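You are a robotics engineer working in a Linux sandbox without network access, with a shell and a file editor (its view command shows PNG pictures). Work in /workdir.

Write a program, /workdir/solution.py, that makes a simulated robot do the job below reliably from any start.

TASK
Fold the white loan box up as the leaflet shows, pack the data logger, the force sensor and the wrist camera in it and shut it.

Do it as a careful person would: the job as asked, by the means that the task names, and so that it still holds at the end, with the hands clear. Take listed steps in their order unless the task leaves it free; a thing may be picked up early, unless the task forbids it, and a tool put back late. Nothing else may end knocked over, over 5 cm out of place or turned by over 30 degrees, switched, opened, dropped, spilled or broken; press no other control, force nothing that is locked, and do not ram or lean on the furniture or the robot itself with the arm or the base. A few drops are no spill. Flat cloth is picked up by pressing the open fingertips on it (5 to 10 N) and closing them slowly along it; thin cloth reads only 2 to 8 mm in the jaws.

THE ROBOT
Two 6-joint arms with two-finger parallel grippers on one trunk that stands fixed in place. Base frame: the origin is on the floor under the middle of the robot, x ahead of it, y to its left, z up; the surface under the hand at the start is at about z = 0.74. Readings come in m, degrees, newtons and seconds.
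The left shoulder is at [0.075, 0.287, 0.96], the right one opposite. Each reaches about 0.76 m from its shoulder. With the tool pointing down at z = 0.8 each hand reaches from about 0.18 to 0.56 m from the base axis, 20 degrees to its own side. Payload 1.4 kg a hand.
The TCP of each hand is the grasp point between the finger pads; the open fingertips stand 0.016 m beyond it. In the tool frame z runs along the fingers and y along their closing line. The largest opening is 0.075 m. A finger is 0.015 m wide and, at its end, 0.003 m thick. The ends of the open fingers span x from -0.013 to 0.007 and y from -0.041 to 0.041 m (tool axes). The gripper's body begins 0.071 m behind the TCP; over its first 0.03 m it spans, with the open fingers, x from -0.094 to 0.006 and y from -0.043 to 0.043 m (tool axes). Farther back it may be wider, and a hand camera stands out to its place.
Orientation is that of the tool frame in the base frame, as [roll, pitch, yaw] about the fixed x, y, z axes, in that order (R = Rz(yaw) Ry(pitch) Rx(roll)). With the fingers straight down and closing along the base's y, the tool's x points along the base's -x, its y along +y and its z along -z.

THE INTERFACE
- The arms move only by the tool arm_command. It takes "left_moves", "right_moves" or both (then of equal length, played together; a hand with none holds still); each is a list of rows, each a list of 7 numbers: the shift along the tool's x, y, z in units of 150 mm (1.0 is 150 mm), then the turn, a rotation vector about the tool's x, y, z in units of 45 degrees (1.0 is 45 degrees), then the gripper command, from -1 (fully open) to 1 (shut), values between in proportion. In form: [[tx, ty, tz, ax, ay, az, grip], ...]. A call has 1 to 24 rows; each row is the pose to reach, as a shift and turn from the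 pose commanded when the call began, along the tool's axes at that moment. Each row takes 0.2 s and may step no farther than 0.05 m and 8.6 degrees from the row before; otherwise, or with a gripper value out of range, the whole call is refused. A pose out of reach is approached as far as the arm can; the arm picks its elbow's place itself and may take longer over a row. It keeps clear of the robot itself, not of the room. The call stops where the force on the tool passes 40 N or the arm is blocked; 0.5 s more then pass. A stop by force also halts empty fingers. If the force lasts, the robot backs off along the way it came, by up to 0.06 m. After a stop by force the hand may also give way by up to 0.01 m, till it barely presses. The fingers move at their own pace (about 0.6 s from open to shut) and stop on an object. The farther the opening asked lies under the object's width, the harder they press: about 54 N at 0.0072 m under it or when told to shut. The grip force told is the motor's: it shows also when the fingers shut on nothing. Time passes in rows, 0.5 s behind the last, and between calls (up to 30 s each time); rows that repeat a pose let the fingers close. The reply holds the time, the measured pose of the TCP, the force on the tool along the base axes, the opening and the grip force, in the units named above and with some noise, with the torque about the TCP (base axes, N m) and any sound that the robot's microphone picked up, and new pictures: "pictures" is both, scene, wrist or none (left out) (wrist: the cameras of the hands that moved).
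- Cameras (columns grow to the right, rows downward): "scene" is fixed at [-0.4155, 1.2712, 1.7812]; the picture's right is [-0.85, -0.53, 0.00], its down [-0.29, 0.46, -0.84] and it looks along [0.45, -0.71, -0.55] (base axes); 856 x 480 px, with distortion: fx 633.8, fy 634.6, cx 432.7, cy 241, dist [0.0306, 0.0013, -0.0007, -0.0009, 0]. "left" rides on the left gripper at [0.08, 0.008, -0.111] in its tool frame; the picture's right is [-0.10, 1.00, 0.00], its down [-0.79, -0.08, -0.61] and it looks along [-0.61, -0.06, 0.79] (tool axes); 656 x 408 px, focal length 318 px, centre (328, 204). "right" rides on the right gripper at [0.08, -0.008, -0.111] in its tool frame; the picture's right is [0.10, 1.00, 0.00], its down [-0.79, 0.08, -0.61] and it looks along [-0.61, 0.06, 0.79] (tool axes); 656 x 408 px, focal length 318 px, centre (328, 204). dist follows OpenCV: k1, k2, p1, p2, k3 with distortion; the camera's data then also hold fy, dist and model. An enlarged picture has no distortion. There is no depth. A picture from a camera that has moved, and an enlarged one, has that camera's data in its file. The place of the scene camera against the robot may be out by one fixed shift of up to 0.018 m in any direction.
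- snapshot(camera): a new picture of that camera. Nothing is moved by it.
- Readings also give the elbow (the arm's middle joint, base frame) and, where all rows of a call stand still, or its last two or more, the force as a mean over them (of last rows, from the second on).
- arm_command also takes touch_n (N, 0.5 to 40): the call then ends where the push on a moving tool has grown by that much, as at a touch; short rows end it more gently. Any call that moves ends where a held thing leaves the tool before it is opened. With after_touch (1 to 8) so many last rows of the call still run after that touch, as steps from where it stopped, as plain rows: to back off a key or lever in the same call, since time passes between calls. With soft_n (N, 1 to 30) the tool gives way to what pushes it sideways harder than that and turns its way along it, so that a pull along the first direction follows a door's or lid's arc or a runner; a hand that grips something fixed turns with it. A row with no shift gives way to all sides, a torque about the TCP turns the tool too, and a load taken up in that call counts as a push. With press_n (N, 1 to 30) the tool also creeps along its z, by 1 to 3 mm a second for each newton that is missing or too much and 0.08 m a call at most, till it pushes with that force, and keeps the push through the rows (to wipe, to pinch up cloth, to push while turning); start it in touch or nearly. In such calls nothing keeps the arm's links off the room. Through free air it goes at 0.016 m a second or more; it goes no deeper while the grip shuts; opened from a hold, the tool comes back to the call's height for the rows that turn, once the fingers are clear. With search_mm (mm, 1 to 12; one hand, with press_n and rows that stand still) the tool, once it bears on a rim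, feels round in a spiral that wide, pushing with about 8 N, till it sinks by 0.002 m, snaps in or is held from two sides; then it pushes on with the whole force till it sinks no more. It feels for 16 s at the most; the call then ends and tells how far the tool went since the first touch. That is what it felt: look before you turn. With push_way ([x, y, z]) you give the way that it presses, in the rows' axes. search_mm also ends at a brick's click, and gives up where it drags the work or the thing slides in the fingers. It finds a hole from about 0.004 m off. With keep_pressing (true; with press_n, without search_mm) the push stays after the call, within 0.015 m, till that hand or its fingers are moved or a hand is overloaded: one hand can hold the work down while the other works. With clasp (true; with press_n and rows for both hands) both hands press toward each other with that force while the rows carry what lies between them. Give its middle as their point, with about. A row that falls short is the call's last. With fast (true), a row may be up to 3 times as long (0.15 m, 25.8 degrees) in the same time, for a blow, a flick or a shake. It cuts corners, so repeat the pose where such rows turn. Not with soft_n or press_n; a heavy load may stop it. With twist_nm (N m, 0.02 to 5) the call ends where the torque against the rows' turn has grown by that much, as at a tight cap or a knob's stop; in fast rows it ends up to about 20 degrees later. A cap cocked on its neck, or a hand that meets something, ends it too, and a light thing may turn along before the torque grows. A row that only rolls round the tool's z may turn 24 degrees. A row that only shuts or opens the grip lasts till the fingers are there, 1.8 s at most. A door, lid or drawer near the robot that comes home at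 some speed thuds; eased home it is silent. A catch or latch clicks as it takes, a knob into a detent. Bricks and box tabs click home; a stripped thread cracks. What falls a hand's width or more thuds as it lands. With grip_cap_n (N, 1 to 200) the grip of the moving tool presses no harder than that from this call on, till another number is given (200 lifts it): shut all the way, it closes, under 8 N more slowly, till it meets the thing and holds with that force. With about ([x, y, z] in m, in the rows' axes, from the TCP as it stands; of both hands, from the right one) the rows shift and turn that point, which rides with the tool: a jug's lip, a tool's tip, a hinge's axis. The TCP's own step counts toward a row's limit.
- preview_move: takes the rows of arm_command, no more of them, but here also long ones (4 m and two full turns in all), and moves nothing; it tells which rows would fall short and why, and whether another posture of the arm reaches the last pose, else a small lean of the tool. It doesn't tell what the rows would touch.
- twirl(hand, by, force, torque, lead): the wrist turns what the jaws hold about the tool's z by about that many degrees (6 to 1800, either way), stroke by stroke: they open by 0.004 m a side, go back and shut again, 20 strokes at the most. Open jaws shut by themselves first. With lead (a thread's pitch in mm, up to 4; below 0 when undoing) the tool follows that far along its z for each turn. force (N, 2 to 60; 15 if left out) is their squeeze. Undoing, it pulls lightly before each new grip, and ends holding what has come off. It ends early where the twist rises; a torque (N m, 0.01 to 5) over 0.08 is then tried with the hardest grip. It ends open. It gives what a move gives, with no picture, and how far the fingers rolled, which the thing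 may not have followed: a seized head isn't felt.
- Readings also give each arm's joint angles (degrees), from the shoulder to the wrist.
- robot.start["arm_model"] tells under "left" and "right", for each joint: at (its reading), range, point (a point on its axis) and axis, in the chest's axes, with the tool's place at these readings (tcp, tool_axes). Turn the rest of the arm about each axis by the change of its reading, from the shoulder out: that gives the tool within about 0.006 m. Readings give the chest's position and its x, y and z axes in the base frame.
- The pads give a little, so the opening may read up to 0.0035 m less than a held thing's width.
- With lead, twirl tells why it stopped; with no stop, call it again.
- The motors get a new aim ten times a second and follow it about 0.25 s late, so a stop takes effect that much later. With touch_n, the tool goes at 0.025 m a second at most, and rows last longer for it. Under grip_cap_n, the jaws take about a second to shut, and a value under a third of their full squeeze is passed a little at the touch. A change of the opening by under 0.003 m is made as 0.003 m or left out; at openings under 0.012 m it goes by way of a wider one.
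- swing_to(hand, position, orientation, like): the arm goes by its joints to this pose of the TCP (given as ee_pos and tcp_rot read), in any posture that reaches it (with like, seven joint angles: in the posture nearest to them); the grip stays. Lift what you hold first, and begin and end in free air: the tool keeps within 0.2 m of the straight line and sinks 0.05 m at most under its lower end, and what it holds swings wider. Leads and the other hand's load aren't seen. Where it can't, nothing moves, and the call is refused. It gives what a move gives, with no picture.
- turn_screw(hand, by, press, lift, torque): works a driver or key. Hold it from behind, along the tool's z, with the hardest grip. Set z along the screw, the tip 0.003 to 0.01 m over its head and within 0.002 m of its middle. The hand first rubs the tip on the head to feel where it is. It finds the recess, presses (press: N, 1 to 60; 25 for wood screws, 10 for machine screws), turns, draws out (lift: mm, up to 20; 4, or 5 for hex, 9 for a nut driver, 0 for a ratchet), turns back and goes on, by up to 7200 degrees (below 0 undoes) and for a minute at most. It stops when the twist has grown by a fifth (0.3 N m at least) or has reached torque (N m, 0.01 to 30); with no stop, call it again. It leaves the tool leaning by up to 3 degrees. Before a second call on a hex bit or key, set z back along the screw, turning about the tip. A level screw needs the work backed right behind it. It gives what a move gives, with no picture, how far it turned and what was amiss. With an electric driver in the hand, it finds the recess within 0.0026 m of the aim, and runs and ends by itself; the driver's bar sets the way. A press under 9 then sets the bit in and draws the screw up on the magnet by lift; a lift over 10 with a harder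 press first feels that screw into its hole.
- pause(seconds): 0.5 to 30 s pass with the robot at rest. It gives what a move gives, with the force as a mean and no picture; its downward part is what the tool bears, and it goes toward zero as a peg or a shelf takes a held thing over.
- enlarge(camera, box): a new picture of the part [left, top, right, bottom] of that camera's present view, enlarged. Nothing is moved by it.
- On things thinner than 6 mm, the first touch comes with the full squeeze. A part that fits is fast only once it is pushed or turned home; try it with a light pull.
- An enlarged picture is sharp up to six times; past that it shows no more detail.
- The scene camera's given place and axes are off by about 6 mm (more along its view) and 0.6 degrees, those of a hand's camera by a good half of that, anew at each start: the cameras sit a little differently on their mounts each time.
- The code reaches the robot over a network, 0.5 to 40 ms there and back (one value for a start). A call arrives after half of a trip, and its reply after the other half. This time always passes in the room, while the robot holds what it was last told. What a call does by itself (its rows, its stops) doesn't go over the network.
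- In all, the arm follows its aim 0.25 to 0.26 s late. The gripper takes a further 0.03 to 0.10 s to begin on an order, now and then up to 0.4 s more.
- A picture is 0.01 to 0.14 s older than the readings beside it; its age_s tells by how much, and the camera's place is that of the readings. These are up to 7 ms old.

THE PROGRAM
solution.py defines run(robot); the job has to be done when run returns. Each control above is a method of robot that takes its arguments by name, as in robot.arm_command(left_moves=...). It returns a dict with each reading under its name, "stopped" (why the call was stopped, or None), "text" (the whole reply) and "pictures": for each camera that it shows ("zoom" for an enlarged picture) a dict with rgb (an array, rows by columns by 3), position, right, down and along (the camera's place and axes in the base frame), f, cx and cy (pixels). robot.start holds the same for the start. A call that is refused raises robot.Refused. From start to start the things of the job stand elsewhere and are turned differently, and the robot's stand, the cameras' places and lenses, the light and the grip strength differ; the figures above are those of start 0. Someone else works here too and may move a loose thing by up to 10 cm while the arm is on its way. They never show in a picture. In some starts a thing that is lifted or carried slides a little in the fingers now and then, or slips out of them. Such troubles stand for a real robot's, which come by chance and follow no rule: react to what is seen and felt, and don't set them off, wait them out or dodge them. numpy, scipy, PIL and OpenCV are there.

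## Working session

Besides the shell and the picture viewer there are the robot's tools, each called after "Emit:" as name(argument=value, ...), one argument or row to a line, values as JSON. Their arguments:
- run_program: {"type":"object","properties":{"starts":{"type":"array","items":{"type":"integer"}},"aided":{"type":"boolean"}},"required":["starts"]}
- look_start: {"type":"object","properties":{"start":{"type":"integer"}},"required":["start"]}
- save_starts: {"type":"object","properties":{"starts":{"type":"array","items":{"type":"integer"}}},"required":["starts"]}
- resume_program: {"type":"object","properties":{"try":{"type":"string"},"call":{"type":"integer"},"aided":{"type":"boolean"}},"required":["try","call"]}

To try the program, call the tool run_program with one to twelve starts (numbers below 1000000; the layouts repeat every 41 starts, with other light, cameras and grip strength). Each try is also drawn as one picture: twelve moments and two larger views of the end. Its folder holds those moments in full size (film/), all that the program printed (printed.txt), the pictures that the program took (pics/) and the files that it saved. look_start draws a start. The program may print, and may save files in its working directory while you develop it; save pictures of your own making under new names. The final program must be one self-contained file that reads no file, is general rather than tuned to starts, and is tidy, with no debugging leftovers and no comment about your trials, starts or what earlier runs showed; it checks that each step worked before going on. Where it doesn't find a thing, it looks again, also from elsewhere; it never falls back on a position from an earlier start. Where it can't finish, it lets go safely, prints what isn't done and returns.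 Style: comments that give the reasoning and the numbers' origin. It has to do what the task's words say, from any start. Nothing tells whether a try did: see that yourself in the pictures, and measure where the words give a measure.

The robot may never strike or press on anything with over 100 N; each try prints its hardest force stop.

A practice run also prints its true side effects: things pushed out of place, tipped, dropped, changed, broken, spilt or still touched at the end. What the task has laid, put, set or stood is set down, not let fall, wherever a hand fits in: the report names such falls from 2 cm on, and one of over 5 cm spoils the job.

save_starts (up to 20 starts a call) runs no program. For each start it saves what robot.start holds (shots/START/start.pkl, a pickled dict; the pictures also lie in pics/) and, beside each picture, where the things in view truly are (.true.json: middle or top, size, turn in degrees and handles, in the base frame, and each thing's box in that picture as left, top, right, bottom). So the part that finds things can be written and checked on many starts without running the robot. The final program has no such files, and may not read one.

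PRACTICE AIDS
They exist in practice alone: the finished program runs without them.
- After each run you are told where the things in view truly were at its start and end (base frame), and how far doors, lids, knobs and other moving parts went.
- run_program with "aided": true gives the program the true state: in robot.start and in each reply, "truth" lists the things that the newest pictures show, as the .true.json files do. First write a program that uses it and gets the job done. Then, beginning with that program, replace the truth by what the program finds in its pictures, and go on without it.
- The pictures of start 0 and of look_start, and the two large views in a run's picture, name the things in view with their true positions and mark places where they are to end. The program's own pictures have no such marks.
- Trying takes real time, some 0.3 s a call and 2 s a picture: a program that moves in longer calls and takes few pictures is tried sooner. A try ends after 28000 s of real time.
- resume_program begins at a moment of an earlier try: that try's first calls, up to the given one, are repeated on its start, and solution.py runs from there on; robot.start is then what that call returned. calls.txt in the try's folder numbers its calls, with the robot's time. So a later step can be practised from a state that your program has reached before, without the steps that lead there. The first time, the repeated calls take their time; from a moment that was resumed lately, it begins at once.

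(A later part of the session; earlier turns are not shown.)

```bash
cd /workdir && sed -n 1,330p src/i_fold.py
```

```text
# ---------------------------------------------------------------- folding

# Card springs back. A crease that is held for some seconds keeps about half of its angle, and only one that
# is bent to its limit, near 140 degrees, stays at a right angle. So walls, ears and wings are overfolded.
SET_TIME = 7.0
SIDES = {1: "far", -1: "near"}
# The front wall's creases when it has sprung open again, and when it is rolled shut, which squares the sides.
CURLED = dict(front=50, top=50, inner=35)
ROLLED = {"front": 89, "top": 81, "inner": 98, "far side": 89, "near side": 89}
DONE = True  # what a step returns when it sees its work done; till then it is called again


class Folder(Packer):
    """The steps of the leaflet. Places are in the box's frame: u away from the robot, v toward the lid."""

    def usual_x(self):
        """Both hands reach every part of a box that lies here; it may hang over the table's edge a little."""
        return max(min(370, self.leaflet - 140), self.near_edge + 55)

    def overfold(self, outward, angle):
        """Roll the left hand, which grips an upright panel, inward about the panel's crease, and back."""
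        arm, axis = self.left, np.cross(outward, Z)
        crease = arm.goal()[0] * (1, 1, 0) + CARD / 2 * Z
        angle = arm.roll(crease, axis, angle, push=-2 * Z)
        self.wait(SET_TIME)
        if arm.opening < 0.8:
            raise Trouble("the card has slipped out of the jaws")
        arm.roll(crease, axis, -angle, push=0 * Z)

    def start_far_side(self):
        """Flat card gives no hold. So pin the far side, and tip the rest up by its near edge, on a pad's friction."""
        # The hand has to clear the trunk, and its finger to come down squarely on the table or clear of its edge.
        x = np.clip(self.leaflet - 160, 364, max(370, self.usual_x())) + 5 * min(self.setbacks, 3)
        if self.near_edge + 115 < x < self.near_edge + 174:
            x = self.near_edge + 174
        self.slide_box(x, 75, within=6)
        left, right = self.arms
        self.press(right, (112, -55, CARD), stance(270, -8, -35), 16)
        self.play()

        def at_edge(angle, out, up):
            """The outer finger's pad faces the cut edge; it leans only part of the way with the card."""
            lean, (c, s) = turn(Y, min(0.7 * angle - 6, 16)), cs(angle)
            edge = vec(SIDE, 42, up) + (2 * SIDE + WALL + out) * vec(-c, 0, s)
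            return edge + lean @ X * OPEN / 2, lean @ stance(90, 0, 20)

        def bear(push):
            left.accept()
            left.to(push=push)
            self.play()

        left.hover(*at_edge(0, 8, 0), OPEN, 60)
        left.to(*at_edge(0, 8, 10))
        self.play()
        left.to(*at_edge(0, 7, -2), step=4)
        self.play()
        bear(-8 * Z)
        for lift in (-2, 0, 2, 4, 6):  # ease off till the fingertip slides in to the edge
            height = left.tip()[2]
            bear(vec(4.5, 0, lift))
            if lift >= 0 and left.tip()[2] > height + 0.8:
                break
        bear(vec(1.5, 0, -12))  # and down past it again
        bear(vec(4, 0, -6))
        left.accept()
        found = left.tip() - at_edge(0, 0, 0)[0]

        def tip_to(angles, force):
            for angle in angles:
                left.to(*at_edge(angle, -found[0], found[2] + 1), push=turn(Y, angle) @ (force, 0, 0.7), step=40)

        self.folds["far side"] = 20
        tip_to((1, 3, *range(6, 55, 6)), 4.5)
        self.wait(SET_TIME)
        tip_to(range(47, 11, -7), 3.5)
        right.rise(60)  # held flat any longer, the crease would lose its bend again
        self.play()
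        left.to(left.goal()[0] - 10 * X, push=0 * Z, step=4)

    def start_near_side(self):
        """The far side is now a handle: with the near side pinned, tip the box about the near crease."""
        left, right = self.arms
        self.slide_box(max(380, self.near_edge + 152), 55, within=8)  # all of that side has to lie on the table
        self.press(right, (-104, -55, CARD), stance(265, 2, -30), 17)
        self.play()
        left.hover((90, 50), left.leaning(vec(90, 50, 75), stance(90, 0, 40)), 45, 75)
        left.to((90, 50, 32))
        self.grip(left, "far side", (SIDE, 50, 32))
        self.folds["near side"] = 20
        crease = left.goal()[0] * (1, 1, 0) + (-2 * SIDE, 0, CARD / 2)
        tipped = -left.roll(crease, Y, -60, push=-1.5 * Z)
        self.wait(SET_TIME)
        left.roll(crease, Y, tipped - 25, push=0 * Z)
        self.play()
        right.rise(60)
        self.play()
        left.roll(crease, Y, 25)
        self.release(left, 40, 80)

    def raise_side(self, way, angle):
        """Push the edge of a side that stands at `angle` inward with one open finger, then grip and overfold it."""
        left, right = self.arms
        outward, crease, name = way * X, vec(way * SIDE, 50, 0), SIDES[way] + " side"
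        under = min(WALL * cs(angle)[1] - CARD, 24)  # how far the fingertip reaches below the edge
        self.press(right, (-25 * way, -50, CARD), stance(230, -3, -32), 18)
        self.play()

        def at_edge(now, out=0):
            (c, s), done = cs(now), (now - angle) / (70 - angle)
            gap, lean = min(WALL * c + 25 + 2 * out, OPEN), turn(Y, 5 * way * (1 - done))
            edge = crease + (WALL * c + CARD / 2 * s + out) * outward + min(WALL * s - under - 2 * done, 29) * Z
            return edge - lean @ outward * gap / 2, lean @ stance(90, 0, 39 - 4 * way), gap

        left.hover(*at_edge(angle, 8), 75)
        left.to(*at_edge(angle, 8), step=8)
        self.play()
        left.to(*at_edge(angle), push=-4 * outward)
        self.brace(left)
        self.play()
        for now in np.linspace(angle, 70, 4)[1:]:
            left.to(*at_edge(now), step=6)
            self.insist(left, cs(now)[0] * Z - cs(now)[1] * outward, 8)
        self.grip(left, name, crease + min(WALL - under - 2, 32) * Z)
        left.to(push=0 * Z)
        right.rise(30)
        self.play()
        left.accept()
        right.hover((0, -200), stance(230, 0, -25), 0, 80)
        self.play()
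        self.folds[name] = 52
        self.overfold(outward, 52)
        self.folds[name] = 82
        self.release(left, 40, 80)

    def fold_side(self, way):
        name = SIDES[way] + " side"
        angle = self.locate(*({name: angle} for angle in (0, 20, 52, 82)))[name]
        if angle > 70:
            return DONE
        if angle < 35:
            (self.start_far_side if way > 0 else self.start_near_side)()
            if self.locate({name: 0})[name] < 10:
                raise Trouble(f"the {name} has stayed flat")
        x = min(self.box.origin[0], self.leaflet - 178) if way > 0 else self.usual_x() + 5
        return self.raise_side(way, np.clip(self.slide_box(x, 70)[name], 12, 60))

    def fold_ear(self, way, end):
        """Grip the ear and twist it about its upright crease, while the other hand holds the far end down."""
        arm = self.left if end > 0 else self.right
        name, spin = f"{SIDES[way]} {'back' if end > 0 else 'front'} ear", way * end
        if self.locate({name: 0}, {name: 40})[name] > 60:
            return DONE
        self.slide_box(self.usual_x() - 5, 45)
        self.press(self.other(arm), (0, -120 if end > 0 else 160, CARD), stance(180 + 50 * end, 0, -28 * end), 12)
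        # Taken at 30 degrees already, the ear leaves the wrist a twist that is within its range.
        crease, azimuth = vec(way * 89, end * 78.3, 0), 90 * end + 30 * spin
        p = crease + vec(*45 * vec(*cs(azimuth)), 35)
        R = stance(180 + wrap(azimuth + 55 * spin, 180) - 55 * spin)
        arm.hover(p + 6 * way * X, arm.leaning(p + (6 * way, 0, 35), R), 70, 70)
        arm.to(p + 6 * way * X, R)
        self.grip(arm, name, p)
        self.folds[name] = 40
        twist = arm.roll(crease, spin * Z, 119)
        self.wait(2 * SET_TIME)  # an ear that keeps under 85 degrees jams the wall that comes up behind it
        if arm.opening < 0.8:
            raise Trouble(f"the {name} has slipped out of the jaws")
        self.folds[name] = 87
        arm.roll(crease, spin * Z, 62 - twist)
        return self.release(arm, 30, 75)

    def hold_far_side(self):
        self.left.hover((92, 48), stance(90, 0, 30), 45, 80)
        self.left.to((92, 48, 22))
        self.grip(self.left, "far side", (88, 48, 22))

    def leave_far_side(self):
        self.release(self.left, 40, 0)
        self.left.to(self.left.goal()[0] + (0, 30, 60))
        self.rest(self.left)

    def lead(self, place, lean, gap, push=(0, 0)):
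        """Queue the right hand, leaning toward -v, so that its upper or leading fingertip comes to (v, z)."""
        self.right.to(vec(0, *(place - gap / 2 * vec(*cs(lean)))), turn(X, lean) @ stance(180, -10), gap,
                      vec(0, *push), step=8)

    def swing_front(self, angles, gap, force):
        """Turn front wall, top and inner wall as one, by a fingertip 16 mm from their end."""
        for angle in angles:
            c, s = cs(angle)
            self.lead(vec(-END - 88 * c - 4 * s, CARD / 2 + 88 * s - 4 * c), 55 - angle / 18,
                      np.interp(angle, (60, 90), (1, gap)), (force * s, force * c))
        self.brace(self.right)
        self.play()

    def raise_front(self):
        """Lift the box so that a finger fits under its front, and bend that up till it stays half raised."""
        left, right = self.arms
        self.hold_far_side()
        p, R = left.goal()
        left.to(p + 45 * Z, turn(X, -4) @ R)
        self.play()
        right.hover((0, -215), turn(X, 55) @ stance(180, -10), 1, 50)
        right.to((0, -215, 10))
        right.to((0, -163, 10))
        self.play()
        left.to(p, R, step=8)
        left.to(push=-14 * Z)
        self.play()
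        self.folds["front"] = 50
        self.swing_front(range(15, 46, 5), 1, 3)
        self.swing_front(range(50, 96, 5), 1, 3)
        self.wait(SET_TIME)
        self.swing_front(range(85, 29, -5), 1, 0)
        right.to((0, -215, 60))
        self.leave_far_side()

    def roll_front(self, curled):
        """One finger rolls the wall over the ears while the other keeps it upright; then both squeeze it shut."""
        left, right = self.arms
        self.hold_far_side()
        left.to(push=-14 * Z)
        right.hover((0, -215), turn(X, 55) @ stance(180, -10), OPEN if curled else 1, 70)
        self.play()
        if curled:  # it has sprung open again: the upper finger passes over it
            self.lead(vec(-100, 90), 55, OPEN)
            self.lead(vec(-42, 97), 55, OPEN, (4, 0))
        else:
            self.swing_front(range(30, 91, 5), 45, 2)
        self.folds.update(CURLED)
        for angle in range(70 if curled else 10, 141, 10):
            (c, s), lean = cs(angle), np.interp(angle, (0, 70, 90, 135, 160), (50, 40, 30, 5, 0))
            place = vec(-END, 50.7) + 6.7 * vec(*cs(90 - angle / 2)) + 30 * vec(s, c) + 2.5 * vec(-c, s)
            self.lead(place, lean, (place[0] + 89) / cs(lean)[0] if angle >= 70 else 48, (max(7 * c, 4), -8 * s))
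            if angle % 30 == 0:
                self.brace(right)
                self.insist(right, vec(0, max(c, 0), -s) / norm((max(c, 0), s)), 14)
        # The tabs jam on the base unless the squeeze comes low down, and the card gives way only slowly.
        gap = 28
        for _ in range(4):
            right.to((0, gap / 2 - 85.5, 12), stance(180, -10), gap, vec(0, 2, -10), step=4)
            self.wait(2)
            if right.tip()[2] > 38:
                raise Trouble("a finger has landed on top of the wall")
            right.to(push=0 * Z)
            self.brace(right)
            right.to((0, -78, 12), gap=7)
            self.wait(3)
            if right.opening < 12:
                break
            gap = right.opening + 6
            right.to(gap=gap)
        else:
            raise Trouble("the inner wall does not go down")
        self.folds.update(ROLLED)
        self.leave_far_side()
        self.release(right, 40, 75)
        self.press_front()

    def fold_front(self):
        """Both tabs have to be heard clicking into their slots."""
        folds = self.locate(*(dict(front=angle, top=0, inner=0) for angle in (0, 25, 50)), CURLED,
                            dict(CURLED, inner=10), dict(CURLED, front=20))
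        if folds["front"] < 72:
            self.clicks = 0
        elif self.clicks >= 2:
            return DONE
        self.slide_box(self.usual_x(), 60)
        curled = folds["top"] + folds["inner"] > 40
        return self.roll_front(curled) if folds["front"] > 35 or curled else self.raise_front()

    def press_front(self):
        """A push on the wall's top drives its tabs home."""
        self.press(self.right, (0, -76, 52), stance(260, 0, -5), 24)
        self.play()

    def hold_front(self, lean):
        """Take the box by its double front wall, which reads 8.5 mm in the jaws."""
        self.right.hover((0, -78), stance(180, lean), 40, 75)
        self.right.to((0, -78, 18), step=8)
        self.grip(self.right, "front wall", width=(6, 13))

    def home(self):
        """Where the box is packed and shut, wholly on the table."""
        return spot(max(self.usual_x() + 5, self.near_edge + 110), 20)

    def settle(self, *shapes):
        """Like locate, but a box that has strayed from home is taken back there by its front wall."""
        folds = self.locate(*shapes)
        if norm(self.box.origin - self.home().origin) < 45 and abs(self.box.yaw) < 10:
            return folds
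        self.hold_front(0)
        (p, R), self.box = self.right.goal(), self.home()
        self.work_in(self.box)
        self.right.to(p + 4 * Z, R, step=8)
        self.release(self.right, 40, 75)
        return self.locate(*shapes)

    def pinch_up(self, name, place, box_at, tilt, crease, R, lean):
        """The right hand tilts the box till a flat panel points up, into the left hand's jaws. As both come
        down again the panel stays upright, and so is folded. The box ends at `place`; box_at(angle) is its
        frame on the way, as seen from there."""
        left, right = self.arms
        p, held = right.goal()
        self.box = place
        self.work_in(place)
        outward = vec(*PANELS[name][1], 0) / norm(PANELS[name][1])
        axis = np.cross(Z, outward)
        for angle in np.linspace(6, tilt, int(tilt / 6)):
            right.to(box_at(angle).world(p), box_at(angle).R @ held, step=20)
        jaws = Frame(box_at(tilt).world(crease) - 11 * Z, turn(axis, lean))  # the lid sags by 11 mm
        left.to(jaws.world(55 * Z) + 25 * Z, jaws.R @ R, OPEN, step=35, swing=True)
        self.play()
        left.to(jaws.world(55 * Z))
        left.to(jaws.world(12 * outward + 16 * Z))
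        try:
            self.grip(left, name, jaws.world(16 * Z))
            for part in np.linspace(1, 0, 12)[1:]:
                upright = turn(axis, part * lean)
                right.to(box_at(part * tilt).world(p), box_at(part * tilt).R @ held, step=40)
                left.to(box_at(part * tilt).world(crease) + 23 * upright @ Z, upright @ R, step=40)
        except Trouble:  # the box is put down in any case
            self.release(left, OPEN, 200)
            right.to(p, held)
            self.play()
            raise
        left.to(push=-3 * Z)
        self.release(right, 40, 75)
        self.play()
```

```bash
cd /workdir && sed -n 330,520p src/i_fold.py
```

```text
        self.play()
        left.accept()

    def fold_wing(self, way):
        # Leaning away from the robot costs reach, so the two wings differ in how the tilt is shared out.
        hand_lean, lowest, tilt, lean = (8, 90, 55, 0) if way > 0 else (-28, 124, 40, 15)
        name = SIDES[way] + " wing"
        if self.locate({name: 0}, {name: 45})[name] > 68:
            return DONE
        self.hold_front(hand_lean)
        self.pinch_up(name, spot(max(self.usual_x() - 11 + 11 * way, 346), -15 + 25 * way),
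                      lambda a: Frame(vec(a / 2, 0, lowest * cs(a)[1] + min(a, 8)), turn(Y, -way * a)),
                      tilt, vec(way * WING, 222, CARD / 2), stance(90, 0, 34), lean)
        self.folds[name] = 45
        self.overfold(way * X, 58)
        self.folds[name] = 86
        return self.release(self.left, 40, 80)

    def fold_flap(self):
        """The flap is left to spring back some way: that is what will keep it tight against the front wall."""
        self.locate({"flap": 0})
        if self.folds.get("flap"):
            return DONE
        foot = vec(0, -83, 0)
        self.hold_front(0)
        self.pinch_up("flap", self.home(), lambda a: Frame(foot - turn(X, a) @ foot + min(a, 6) * Z, turn(X, a)),
                      25, vec(-35, 284, CARD / 2), stance(180, -20), 35)
        self.overfold(Y, 15)
        self.folds["flap"] = 56
        return self.release(self.left, 60, 80)

    def behind_lid(self, slope, along):
        """(v, z) on the lid's outside, when it has turned by `slope`. The back wall takes 77 % of that turn."""
        hinge = vec(END, CARD / 2) + WALL * vec(*cs(min(90, 0.77 * slope)))
        return hinge + along * vec(*cs(slope)) + CARD * vec(*cs(slope - 90))

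    def push_lid(self, slopes, force=None):
        """Queue the left hand's way: one finger turns the lid, and late on the other keeps the back wall up."""
        for slope in slopes:
            place = self.behind_lid(slope, np.interp(slope, (55, 110), (125, 58)))
            span = np.interp(slope, (80, 120), (1, OPEN)) * vec(*cs(-58)) if slope <= 120 else vec(85, 36) - place
            gap, lean = min(norm(span), OPEN), np.degrees(np.arctan2(span[1], span[0]))
            self.left.to(vec(0, *(place + gap / 2 * span / norm(span))),
                         turn(X, lean) @ stance(180, np.interp(slope, (20, 120), (-28, -10))), gap,
                         (force or np.interp(slope, (20, 110), (0.5, 3))) * vec(0, *cs(slope + 90)), step=14)

    def lift_lid(self, start):
        """With the front wall held, bring a finger under the lid and raise it till the back wall stands."""
        for slopes in np.array_split(np.arange(start, 126, 5), 3):
            self.push_lid(slopes)
            self.brace(self.left)
            self.play()

    def stand_back_wall(self):
        left, right = self.arms
        if self.settle(dict(back=0, lid=0), dict(back=20, lid=10), dict(back=15, lid=40))["back"] > 30:
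            return DONE
        self.hold_front(0)
        p, R = right.goal()
        right.to(p + 5 * Z, turn(X, 8) @ R)  # lifts the lid's end, so that a finger fits under it
        left.to((0, 350, 90), turn(X, -58) @ stance(180, -32), 0, step=35, swing=True)
        left.to((0, 350, 15))
        left.to((0, 255, 15))
        self.play()
        right.to(p, R)
        right.to(push=-8 * Z)
        self.play()
        self.lift_lid(10)
        self.folds.update(back=45, lid=12)
        self.wait(SET_TIME)
        self.push_lid(range(115, 34, -5), 0.1)
        self.brace(left)
        left.to(left.goal()[0] + 90 * Y, step=25)
        self.play()
        return self.release(right, 40, 75)

    def shut(self):
        left, right = self.arms
        folds = self.settle(*(dict(back=back, lid=lid, flap=60) for back, lid in ((50, 15), (52, 35), (52, 52))))
        if folds["back"] + folds["lid"] > 176:
            return DONE
        self.press_front()
        self.press(right, (0, -68, 51), stance(180, 0, -50), 10)
        left.to((0, 330, 80), turn(X, -58) @ stance(180, -28), 0, step=35, swing=True)
        self.play()
        self.lift_lid(30)
        self.push_lid(range(130, 151, 5))
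        self.play()
        right.rise(58)
        right.to((0, -125, 62))
        right.to((0, -125, 125))

        def on_flap(slope, fold, out=2):
            """A point on the flap's outside, 26 mm from its crease."""
            return vec(0, *(vec(END, 50.7) + LID * vec(*cs(slope)) + 26 * vec(*cs(slope + fold))
                            + out * vec(*cs(slope + fold - 90))))

        right.to(on_flap(148, 53, 20))
        right.to(on_flap(148, 53), step=5)
        self.play()
        # Lid and finger give way, so the flap has to be aimed at 125 degrees to clear the wall at about 105.
        for slope, fold in np.linspace((148, 53), (155, 125), 7):
            right.to(on_flap(slope, fold), push=-4 * vec(0, *cs(slope)), step=5)
        self.play()
        for slope, fold in np.linspace((158, 124), (170, 120), 5):
            right.to(on_flap(slope, fold), step=20)
            self.push_lid([slope])
        self.play()
        self.push_lid([172], 5)
        self.play()
        right.to(push=0 * Z)
        right.to(right.goal()[0] + (0, -30, 3), step=6)
        self.play()
        self.push_lid([176, 180], 6)
        self.wait(SET_TIME)
        left.to(push=0 * Z)
        left.to(left.goal()[0] + (0, 15, 10))
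        left.to(left.goal()[0] + (0, 80, 60), step=25)
        self.folds.update(back=90, lid=90, flap=90)
        return self.wait(3)

    def let_go(self):
        """After trouble: take the strain off, put back what is held, open the jaws and get clear."""
        self.work_in(WORLD)
        for arm in self.arms:
            self.regain(arm)
        for arm in self.arms:
            try:
                if arm is self.right and arm.gap == 0 and arm.opening > 30 and self.taken_from:
                    arm.hover(*self.taken_from, 0, 75)
                    arm.to(self.taken_from[0], step=5)
                self.release(arm, min(arm.opening + 30, OPEN), 80)
                if abs(arm.goal()[0][1] - 50) < 250:
                    arm.to(arm.goal()[0] + 60 * arm.side * Y, step=20)
                self.play()
            except Trouble as trouble:
                print(f"While letting go: {trouble}")
                arm.lost = True
            if arm.lost:
                self.regain(arm)

    def refine(self):
        self.slide_box(min(self.usual_x(), self.leaflet - 165), 75)
        self.survey(LOW_VIEWS)


def once(action):
    """A step for an action that checks its own result."""
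    return lambda: action() or DONE


def steps(job):
    return [("find the box", once(job.find_blank)), ("look over the table", once(job.map_table)),
            ("make room", once(job.clear_room)), ("lay the box straight", once(job.refine)),
            *[("fold the sides", partial(job.fold_side, way)) for way in SIDES],
            *[("fold the ears", partial(job.fold_ear, way, end)) for end in (-1, 1) for way in SIDES],
            ("roll the front wall", job.fold_front),
            *[("fold the wings", partial(job.fold_wing, way)) for way in (-1, 1)],
            ("fold the flap", job.fold_flap), ("stand the back wall up", job.stand_back_wall),
            ("pack the instruments", once(job.pack)), ("shut the box", job.shut)]


def work(job, todo):
    for arm in job.arms:
        job.regain(arm)
    for index, (what, step) in enumerate(todo):
        job.setbacks = 0
        for _ in range(8):
            try:
                if step():
                    break
            except Trouble as trouble:
                print(f"Could not {what}: {trouble}")
                job.setbacks += 1
                job.let_go()
        else:
            print("Not done: " + ", ".join(dict.fromkeys(what for what, _ in todo[index:])))
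            return
    print("The box is folded, packed and shut.")


def run(robot):
    job = Folder(robot)
    work(job, steps(job))
```

```bash
cd /workdir && cat src/c_rig.py && cat dev/tr.sh && cat runs/068_start48/printed.txt | head -40
```

```text
class Rig:
    """Both arms, and the calls that move them."""

    def __init__(self, robot):
        self.robot, self.clicks, self.setbacks = robot, 0, 0
        self.left, self.right = self.arms = [Arm(name, self.shoulder(name)) for name in ("left", "right")]
        self.note(robot.start)

    def shoulder(self, name):
        points = self.robot.start["arm_model"][name]["point"]
        return 1000 * (vec(*points[0][:2], points[1][2]) + self.robot.start["chest position"]) - TABLE

    def note(self, reply):
        for arm in self.arms:
            arm.read(reply)
        self.reply = reply
        self.clicks += str(reply.get("heard")).count("click")

    def other(self, arm):
        return self.right if arm is self.left else self.left

    def regain(self, arm):
        """Make the motors' aim known, by naming one a little above the present pose."""
        position = np.array(self.reply[arm.name + "_ee_pos"]) + 0.008 * Z
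        orientation = list(self.reply[arm.name + "_tcp_rot"])
        p, R = arm.chain(arm.measured)[:2]
        try:
            self.note(self.robot.swing_to(hand=arm.name, position=position.tolist(), orientation=orientation))
            arm.lost = bool(self.reply["stopped"])
        except self.robot.Refused:
            arm.lost = True
        arm.restart(arm.measured if arm.lost else arm.solve(p + 8 * Z, R)[0])

    def play(self, **options):
        """Run what both arms have queued, side by side."""
        while any(arm.rows for arm in self.arms):
            moving = [arm for arm in self.arms if arm.rows]
            count = min(24, max(len(arm.rows) for arm in moving))
            queued = {arm: arm.rows for arm in self.arms}
            moves = {arm.name + "_moves": arm.take_rows(count) for arm in moving}
            try:
                self.note(self.robot.arm_command(**moves, **options))
                amiss = self.reply["stopped"] or "out of reach" in self.reply["text"] and "a move fell short"
            except self.robot.Refused as refusal:
                amiss = f"a move was refused ({refusal})"
            if amiss:
                self.left.lost = self.right.lost = True
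                # Card that slides through half-open jaws counts as a slip, too. That is no reason to stop.
                slip = re.search(r"row (\d+) \((left|right) hand\): the held thing left", amiss)
                if not slip or getattr(self, slip[2]).gap == 0:
                    raise Trouble(amiss)
                for arm, rows in queued.items():
                    arm.resume(rows[int(slip[1]):])

    def wait(self, seconds):
        self.play()
        self.note(self.robot.pause(seconds=seconds))

    def press(self, arm, p, R, force):
        """Queue holding something down with the shut fingertips; they land at 20 mm a second."""
        p = vec(*p)
        R = arm.leaning(p + 50 * Z, R)
        arm.hover(p, R, 0, max(p[2] + 30, 65))
        arm.to(p + 12 * Z, step=20)
        arm.to(p - Z, step=4)
        arm.to(push=-force * Z)

    def grip(self, arm, what, p=None, width=(0.8, 4.5), **options):
        """Shut the jaws, on the way to p, and check what they hold. One layer of card reads 2 mm."""
        self.play()
        arm.to(p, gap=0)
        self.play(**options)
        opening = np.inf
        while arm.opening < opening - 0.5:  # the gripper can start late
            opening = arm.opening
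            self.wait(0.5)
        arm.accept()
        if not width[0] < arm.opening < width[1]:
            raise Trouble(f"the {what} is not in the jaws, which read {arm.opening:.1f} mm")

    def release(self, arm, gap, height):
        """Stop pushing first: a loaded tip that is let go snaps onto the table. The way up is left queued."""
        if norm(arm.push):
            arm.to(push=0 * Z)
        self.play()
        arm.to(gap=gap)
        self.play(grip_cap_n=200)
        arm.rise(height)

    def brace(self, arm):
        """Queue the holding hand to push against what `arm` does to the work; the table's friction helps."""
        holder = self.other(arm)
        holder.to(push=holder.frame.R.T @ vec(*-0.7 * arm.push[:2], holder.push[2]))

    def insist(self, arm, way, limit):
        """Push harder along `way`, up to `limit`, till the tip lags its plan by under 4 mm."""
        for _ in range(3):
            self.play()
            lag, push = (arm.goal()[0] - arm.tip()) @ way, arm.frame.R.T @ arm.push
            if lag < 4 or push @ way > limit - 0.1:
                break
            arm.to(push=push + way * min(lag / arm.give(way), limit - push @ way))
            self.brace(arm)
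        self.play()
# tr.sh run pattern count [skip-regex]
f=/workdir/runs/$1/trace.txt; n=$(grep -n -- "$2" $f | head -1 | cut -d: -f1); tail -n +$n $f | head -$3 | grep -v -- "${4:-zzzz}" | sed 's/ t[0-9]* [a-z_]*\// /' | cut -c1-${W:-200}
Could not roll the front wall: the box is not seen in the shape that it should have
Could not roll the front wall: the box is not seen in the shape that it should have
Could not roll the front wall: the box is not seen in the shape that it should have
Could not roll the front wall: the box is not seen in the shape that it should have
Could not roll the front wall: the box is not seen in the shape that it should have
Not done: roll the front wall, fold the wings, fold the flap, stand the back wall up, pack the instruments, shut the box
```

```bash
cd /workdir && W=220 dev/tr.sh 068_start48 roll_front 45
```

```text
352 roll_front l[87 50 17] e[-1 2 -3] F[0 0 14] o1.9 r[-3 -216 66] e[-3 -1 -4] F[0 1 2] o0.0 |[5 2 1] 0/0
353 swing_front l[87 48 18] e[-1 1 -3] F[0 1 14] o1.9 r[-4 -97 73] e[-4 3 0] F[-2 -2 1] o44.5 |[5 2 1] 0/0 fw=88 iw=3 wt=3
354 insist l[86 47 18] e[-2 -1 -2] F[0 3 12] o1.9 r[-5 -75 71] e[-5 9 3] F[-2 -3 4] o47.7 |[5 2 1] 0/0 fw=91 iw=13 lfe=92 rfe=91 wt=17
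355 insist l[86 47 18] e[-2 0 -2] F[0 1 13] o1.9 r[-5 -65 57] e[-5 7 -1] F[-2 -1 6] o47.7 |[5 2 1] 0/0 lfe=95 wt=41
356 insist l[86 47 18] e[-2 0 -2] F[-1 3 12] o1.9 r[-5 -61 42] e[-5 7 -4] F[-1 -2 5] o48.3 |[5 2 1] 0/0 lfe=98 ls=86 wt=70
357 insist l[86 47 18] e[-2 0 -2] F[-2 2 12] o1.9 r[-5 -60 33] e[-5 8 -3] F[-2 -3 4] o41.6 |[5 2 1] 0/0 lfe=94 ls=90 wt=94
358 roll_front r[-6 -68 6] e[-6 4 -6] F[-2 -2 7] o27.2 |[5 2 1] 0/0 iw=59 lfe=92 wt=97
359 roll_front |[5 2 1] 0/0 lfe=90
360 roll_front l[87 49 18] e[-1 2 -3] F[1 0 13] o1.9 r[-4 -78 9] e[-4 0 -3] F[1 3 -2] o9.0 |[5 2 2] 0/0 iw=108 ls=88 wt=72
361 roll_front |[5 2 1] 0/0
362 release l[88 47 20] e[0 0 0] F[-3 0 2] o1.9 |[5 2 1] 0/0
363 release l[88 47 20] e[0 0 0] F[-1 0 1] o40.0 |[5 2 2] 0/0
364 release l[-49 252 200] e[1 0 0] F[1 0 2] o74.9 |[6 1 2] 0/0
365 release r[-2 -79 9] e[-2 -1 -3] F[1 1 -1] o40.0 |[6 0 2] 0/0 wt=70
366 press_front r[0 -75 52] e F[0 0 2] o0.0 |[6 0 2] 0/0
367 press_front r[-4 -77 47] e[-4 -1 -4] F[1 0 27] o0.0 |[6 0 2] 0/0
368 look_at_box l[-52 251 198] e[-3 0 -2] F[1 1 1] o74.9 r[-48 -250 201] e[1 -2 1] F[1 1 0] o74.9 |[6 0 2] 0/0
   fit 257 1 [361.  47.   0.] -0 ns=93 ffe=82
   fit 183 50 front:0 top:0 inner:0 [362.  46.  -0.] 0 nfe=80 top=-2 inner=-2
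   fit 159 49 front:25 top:0 inner:0 [362.  46.  -0.] 0 ns=94
   fit 197 19 front:50 top:0 inner:0 [361.  47.   0.] -0 ns=92 ffe=82 nfe=85
   fit 205 6 front:50 top:50 inner:35 [361.  47.   0.] -0 ns=92 ffe=82 front=59 top=66 inner=46
   fit 208 14 front:50 top:50 inner:10 [361.  47.   0.] -0 ns=93 ffe=82 front=46
   fit 152 19 front:20 top:50 inner:35 [361.  46.  -0.] 0
   fit 262 0 [361.  47.   0.] -0 ns=93 ffe=83
373 grip l[86 47 21] e[-6 -1 -1] F[0 -1 1] o44.8 |[4 1 2] 0/0
374 grip l[87 47 21] e[-1 -1 -1] F[4 -1 0] o1.9 |[4 2 2] 0/0
376 roll_front l[86 49 18] e[-1 2 -3] F[1 -1 14] o1.9 r[-5 -218 65] e[-5 -3 -5] F[-1 0 1] o74.9 |[4 2 1] 0/0
377 insist l[85 47 19] e[-2 -1 -3] F[0 0 13] o2.2 r[-8 -67 34] e F[0 0 0] o50.6 |[3 3 1] -1/0 fw=72 iw=63 rfe=89 wt=52
378 insist r[-8 -67 32] e[-8 1 -14] F[-1 0 2] o50.6 |[3 3 1] -1/0 fw=70 iw=65 ls=90 wt=54
379 insist l[85 47 19] e[-3 0 -3] F[-1 2 14] o2.2 r[-8 -62 31] e[-8 7 -5] F[-2 -3 5] o41.9 |[3 3 3] -1/1 fw=82 iw=95 ls=88 rfe=97 wt=29
380 roll_front r[-10 -66 0] e[-10 5 -12] F[-1 -2 4] o28.8 |[3 3 1] -1/0 fw=88 iw=85 rfe=90 wt=71
381 roll_front |[3 3 1] -1/0
382 roll_front l[86 49 19] e[-1 2 -3] F[2 0 14] o1.9 r[-5 -78 3] e[-5 0 -9] F[3 4 -4] o8.6 |[4 2 2] 0/0 fw=90 iw=112 wt=69
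383 roll_front |[4 2 2] 0/0
384 release l[87 47 21] e[0 0 -1] F[0 1 1] o1.9 |[4 2 2] 0/0
385 release l[87 47 21] e[0 -1 0] F[-1 0 0] o40.0 |[6 2 6] 1/1
386 release l[-50 252 199] e[1 -1 -1] F[1 0 1] o74.9 |[6 2 6] 1/1
387 release r[-2 -78 9] e[-2 0 -3] F[2 3 -1] o39.7 |[6 -11 2] 1/0 fw=86 iw=76 rs=88 wt=63
388 press_front r[27 -46 64] e F[4 3 1] o9.6 |[-32 -6 58] 68/25 bw=-11 fw=90 iw=111 rlw=-2 wt=69
389 press_front r[29 -44 38] e[29 32 -13] F[8 4 16] o9.9 |[-28 -3 39] 68/26 bw=-9
390 look_at_box l[-53 252 198] e[-2 -1 -2] F[2 0 0] o74.9 r[-51 -249 200] e[0 -2 0] F[1 0 0] o74.9 |[-28 -76 33] 59/25 bw=-4 fw=53 iw=63 lfe=86 ls=85 rfe=87 rlw=1 rs=85 wt=51
   fit 20 217 [347.  29.   0.] -2 front=98
   fit 4 184 front:0 top:0 inner:0 [344.  73.   0.] -1 fs=84
   fit 2 149 front:25 top:0 inner:0 [337.  61.   0.] 2 front=27
```

```bash
cd /workdir && cat dev/rec.py | head -70; cat dev/mk.py
```

```text
# ---- development only: recorder
import pickle,traceback,builtins
np.set_printoptions(precision=1,suppress=True,linewidth=200)
class Rec:
    def __init__(s,robot): s.r=robot;s.start=robot.start;s.Refused=robot.Refused;s.log=[];s.T={};s.job=None;s.old={};s.f=open('trace.txt','w');s.add('start',robot.start,True)
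    def add(s,n,r,keep=False):
        s.T.update({t['name'].replace('white loan box','').strip():t for t in r.get('truth',[])})
        j=s.job;st=[f for f in traceback.extract_stack() if 'solution' in f.filename and f.name not in('run','f','add','play','wait','<module>','<genexpr>','<listcomp>')]
        s.log.append((n,dict(r,where=[f.name for f in st],state=j and state(j),pictures={c:{k:v for k,v in p.items() if keep or k!='rgb'} for c,p in (r.get('pictures') or {}).items()})))
        if not j or 'clock' not in r or n=='pause' and st[-1].name in('view','grip'): return
        t='%d t%.0f %s'%(len(s.log)-1+CALL,r['clock'],'/'.join(f.name for f in st[-2:]))
        for a in j.arms:
            if a.name+'_moves' in s.k and st[-1].name!='view':
                a.read(r);t+=' %s%s e%s F%s o%.1f'%(a.name[0],a.tip().round(),(a.tip()-a.goal()[0]).round() if not a.rows else '',(a.force@a.frame.R).round(),a.opening)
        if '' in s.T and j.box:
            b=s.T[''];t+=' |%s %.0f/%.0f '%(j.box.local(np.array(b['centre'])*1000-TABLE).round(),b['yaw']-j.box.yaw,b['tilt'])
        now={''.join(w[0] for w in n.split()):round(v['now']) for n,v in s.T.items() if 'now' in v}
        ch={k:v for k,v in now.items() if abs(v-s.old.get(k,0))>1};s.old.update(ch);t+=' '.join('%s=%d'%kv for kv in sorted(ch.items()))
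        if r.get('heard'):t+=' HEARD '+str(r['heard'])
        if r['stopped'] or 'out of reach' in r['text']:t+=' STOP '+str(r['stopped'])+str([l for l in r['text'].split('\n') if 'reach' in l])
        print(' '.join(t.replace('. ',' ').replace('.]',']').replace('-0 ','0 ').replace('-0]','0]').split()).replace('[ ','['),file=s.f,flush=True)
    def __getattr__(s,n):
        def f(**k): s.k=k;r=getattr(s.r,n)(**k);s.add(n,r);return r
        return f
    def save(s): pickle.dump(s.log,open('log.pkl','wb'))
def state(j):
    xy=lambda f:f and [float(v) for v in(*f.origin[:2],f.yaw)]
    return dict(box=xy(j.box),items={n:xy(f) for n,f in j.items.items()},arms=[(a.errors.tolist(),a.friction_scale.tolist()) for a in j.arms],
                plain=dict(folds={k:float(v) for k,v in j.folds.items()},unpacked=list(j.unpacked),clicks=j.clicks,**{k:getattr(j,k) and int(getattr(j,k)) for k in('near_edge','right_edge','leaflet')}))
def run(robot):
    global print,CALL
    STATE,CALL=STATES[min(STATES,key=lambda c:abs(c-robot.start['clock']))] if robot.start['clock']>5 else (None,0);robot.start['offset']=CALL
    if STATE: robot.start['pictures']={c:robot.snapshot(camera=c)['pictures'][c] for c in('left','right')}
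    robot=Rec(robot);job=robot.job=Folder(robot)
    def print(*a,**k):
        builtins.print(*a,**k)
        if not k:builtins.print('#####',*a,file=robot.f)
    init=Fit.__init__
    def fit(s,views,*a,**k):
        init(s,views,*a,**k)
        if s.given or len(views)>1:print('   fit',s.hits,s.against,*['%s:%d'%(n,v) for n,v in s.given.items() if job.folds.get(n)!=v],s.frame.origin.round(),'%.0f'%s.frame.yaw,*['%s=%.0f'%(''.join(w[0] for w in n.split()) if ' ' in n else n,v) for n,v in s.folds.items() if abs(v-s.given.get(n,0))>2],file=robot.f)
    Fit.__init__=fit
    if STATE:
        job.box=spot(*STATE['box']);job.items={n:spot(*v) for n,v in STATE['items'].items()};job.__dict__.update(STATE['plain']);job.views=[]
        for a,(e,f) in zip(job.arms,STATE['arms']):a.calibrate(np.array(e));a.friction_scale=np.array(f);a.gap=a.opening
    try: work(job,steps(job)[FIRST*bool(STATE):LAST])
    finally: robot.save()
# mk.py [first last [runglob pattern]] -> dev build of solution.py; pattern: resume just before the first call made in that function
import sys,glob,pickle
a=sys.argv[1:]+['0','99'][len(sys.argv)-1:];st={}
for d in sorted(glob.glob('/workdir/runs/'+a[2])) if len(a)>2 else ():
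    log=pickle.load(open(d+'/log.pkl','rb'));off=log[0][1].get('offset',0)
    i=int(a[3])-off if a[3].isdigit() else next((i-1 for i,(n,r) in enumerate(log) if a[3] in r['where']),None)
    if i is None: continue
    state=log[min(i+1,len(log)-1)][1]['state']
    while 'clock' not in log[i][1]: i-=1
    st[log[i][1]['clock']]=(state,i+off+2);print(d.split('/')[-1],i+off)
open('/workdir/solution.py','w').write(''.join(open(f).read() for f in sorted(glob.glob('/workdir/src/*.py')))+'\nFIRST,LAST,STATES=%s,%s,%r\n'%(a[0],a[1],st)+open('/workdir/dev/rec.py').read())
```

```bash
cd /workdir && for s in 44 16 45 28; do echo == $s; W=170 dev/tr.sh 068_start$s roll_front 17 'fit\|look_at' | tail -n 10; done
```

```text
== 44
350 roll_front r[-5 -67 7] e[-5 4 -5] F[-2 -1 9] o27.6 |[5 6 1] 0/0 iw=58 lfe=92
351 roll_front |[5 6 1] 0/0 lfe=90
352 roll_front l[86 47 20] e[-2 1 -3] F[0 -1 14] o2.1 r[-2 -77 11] e[-2 1 -1] F[3 3 0] o8.9 |[5 7 1] 0/0 iw=108 ls=88 wt=72
353 roll_front |[5 7 2] 0/0
354 release l[87 46 23] e[-1 0 -1] F[0 -1 2] o2.1 |[5 6 1] 0/0
355 release l[87 46 23] e[0 0 -1] F[0 0 0] o40.1 |[5 6 2] 0/0
356 release l[-70 229 202] e[-1 0 2] F[1 1 0] o75.0 |[6 6 2] 0/0
357 release r[-1 -78 11] e[-1 0 -1] F[2 2 -1] o39.7 |[6 5 2] 0/0 wt=70
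358 press_front r[-3 -78 53] e F[0 -2 5] o0.0 |[6 5 2] 0/0
359 press_front r[-6 -79 47] e[-6 -3 -4] F[0 0 28] o0.0 |[6 5 2] 0/0
== 16
356 roll_front r[-4 -69 7] e[-4 2 -5] F[-2 -3 9] o27.8 |[-2 6 1] 1/0 iw=59 lfe=92 rfe=90
357 roll_front |[-2 6 1] 1/0
358 roll_front l[89 47 19] e[0 2 -2] F[0 1 13] o2.1 r[-2 -78 9] e[-2 0 -3] F[2 2 -1] o11.5 |[-2 6 1] 1/0 iw=107 lfe=90 ls=88 wt=70
359 roll_front |[-2 6 2] 1/0 wt=72
360 release l[90 45 21] e[0 0 0] F[-1 0 1] o2.1 |[-2 6 1] 1/0
361 release l[90 45 21] e[0 0 0] F[1 0 -1] o40.2 |[-2 6 2] 1/0
362 release l[-68 245 202] e[3 2 2] F[1 0 2] o74.9 |[-2 5 2] 1/0
363 release r[-1 -80 10] e[-1 -2 -2] F[2 2 -1] o39.7 |[-2 5 2] 1/0 wt=70
364 press_front r[-3 -79 53] e F[0 -2 5] o0.0 |[-2 5 1] 1/0
365 press_front r[-6 -80 49] e[-6 -4 -2] F[0 1 28] o0.0 |[-2 5 1] 1/0
== 45
327 roll_front l[84 47 16] e[-2 0 -3] F[1 3 13] o2.0 r[-7 -69 2] e[-7 3 -10] F[0 -3 6] o28.1 |[7 1 1] 1/0 fw=89
328 roll_front |[7 1 1] 1/0
329 roll_front l[84 50 15] e[-2 3 -3] F[1 0 14] o2.0 r[-4 -79 5] e[-4 -1 -7] F[2 3 -3] o8.8 |[6 1 1] -0/0 iw=109 ls=88 wt=71
330 roll_front |[6 1 2] 1/0
331 release l[85 48 18] e[0 1 -1] F[0 1 2] o2.0 |[6 1 2] 1/0
332 release l[85 48 18] e[-1 1 -1] F[1 0 0] o40.1 |[6 1 2] 1/0
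333 release l[-45 250 201] e[1 0 1] F[1 -1 0] o75.0 |[6 1 2] 1/0
334 release r[-4 -80 6] e[-4 -2 -6] F[2 2 -2] o39.9 |[6 0 1] 1/0
335 press_front r[-1 -76 53] e F[1 0 6] o0.0 |[6 0 1] 1/0
336 press_front r[-5 -77 47] e[-5 -1 -4] F[2 1 27] o0.0 |[6 0 1] 1/0
== 28
356 roll_front r[-5 -67 7] e[-5 4 -5] F[-1 -3 9] o27.3 |[-3 -2 1] -0/0 iw=59 lfe=92 rfe=90 wt=98
357 roll_front |[-3 -2 1] -0/0 lfe=90
358 roll_front l[88 48 19] e[-1 2 -3] F[-1 1 14] o2.0 r[-3 -77 9] e[-3 1 -3] F[1 2 -2] o9.0 |[-3 -2 2] -0/0 iw=108 ls=88 wt=72
359 roll_front |[-3 -2 2] -0/0
360 release l[88 46 21] e[0 0 -1] F[-1 -1 0] o2.0 |[-3 -3 2] -0/0
361 release l[88 45 21] e[0 0 -1] F[0 1 0] o40.0 |[-3 -3 2] -0/0
362 release l[-45 249 201] e[1 0 1] F[1 0 1] o75.1 |[-2 -4 2] -0/0
363 release r[-2 -79 10] e[-2 -1 -2] F[2 1 -1] o39.7 |[-2 -5 2] -0/0 iw=104 wt=75
364 press_front r[0 -78 53] e F[0 -1 2] o0.0 |[-2 -5 2] -0/0 iw=102 wt=77
365 press_front r[-2 -79 48] e[-2 -3 -3] F[-1 -1 27] o0.0 |[-2 -5 2] -0/0 iw=94 wt=85 HEARD click, click
```

```bash
cd /workdir && grep -h -B2 "HEARD" runs/06[3-8]_start*/trace.txt | grep -v fit | sed 's/ t[0-9]* [a-z_]*\// /' | cut -c1-170 | grep -B2 click | head -70
```

```text
308 release l[103 46 46] e[15 -1 25] F[0 0 -2] o40.0 |[9 8 2] 1/0 iw=109 wt=70
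309 click_tabs l[-56 256 217] e[10 6 17] F[1 0 1] o75.0 |[9 8 3] 1/1 bw=-1 wt=72
310 click_tabs r[6 -64 20] e[3 29 -1] F[-1 -3 8] o10.9 |[13 20 3] 2/1 bw=1 iw=100 wt=81 HEARD click, click
--
335 seat_front r[-4 -79 16] e[-4 -1 -2] F[0 0 1] o40.0 |[4 2 2] 1/0
336 click_tabs r[-2 -78 15] e[-2 0 -3] F[-1 -1 1] o9.0 |[4 1 2] 1/0 wt=78
337 click_tabs r[2 -64 17] e[5 32 2] F[-2 -4 9] o11.6 |[11 17 3] 1/1 iw=100 wt=80 HEARD click, click
--
324 seat_front r[-6 -80 15] e[-6 -2 -3] F[0 0 1] o39.7 |[7 5 2] 1/0
325 click_tabs r[-4 -78 15] e[-4 0 -3] F[-1 0 4] o8.7 |[7 4 1] 1/0
326 click_tabs r[0 -62 16] e[5 35 1] F[-2 -3 8] o11.2 |[13 22 3] 2/1 iw=100 wt=80 HEARD click, click
--
465 click_tabs r[5 -65 11] e[6 32 3] F[-1 -3 9] o10.0 |[16 15 5] 1/2 bw=2 iw=104 wt=77
466 click_tabs |[16 15 5] 1/2
467 click_tabs r[6 -60 17] e[7 43 9] F[-2 -4 12] o11.2 |[18 18 8] 1/5 bw=5 iw=101 wt=80 HEARD click, click
--
356 drag l[374 239 0] e[-2 2 -2] F[0 1 10] o0.0 r[375 43 2] e[0 6 0] F[1 2 10] o0.0 |[5 2 1] 0/0 iw=98 wt=80 HEARD click, click
--
430 drag l[372 259 0] e[-3 1 -2] F[0 0 9] o0.0 r[392 68 2] e[0 9 0] F[0 2 9] o0.0 |[-2 1 2] -1/0 iw=98 wt=80 HEARD click, click
--
363 release r[-2 -79 10] e[-2 -1 -2] F[2 1 -1] o39.7 |[-2 -5 2] -0/0 iw=104 wt=75
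364 press_front r[0 -78 53] e F[0 -1 2] o0.0 |[-2 -5 2] -0/0 iw=102 wt=77
365 press_front r[-2 -79 48] e[-2 -3 -3] F[-1 -1 27] o0.0 |[-2 -5 2] -0/0 iw=94 wt=85 HEARD click, click
--
--
497 drag l[272 149 -1] e[-3 3 -3] F[0 0 7] o0.0 r[355 -55 2] e[-5 3 0] F[-1 0 10] o0.0 |[4 -8 2] 1/0 iw=99 ls=89 wt=80
498 drag l[352 201 -4] e[-57 -4 -3] F[-9 -1 8] o0.0 r[331 -14 2] e[8 -16 0] F[2 -5 10] o0.0 |[26 15 1] -6/0 HEARD click, click
```

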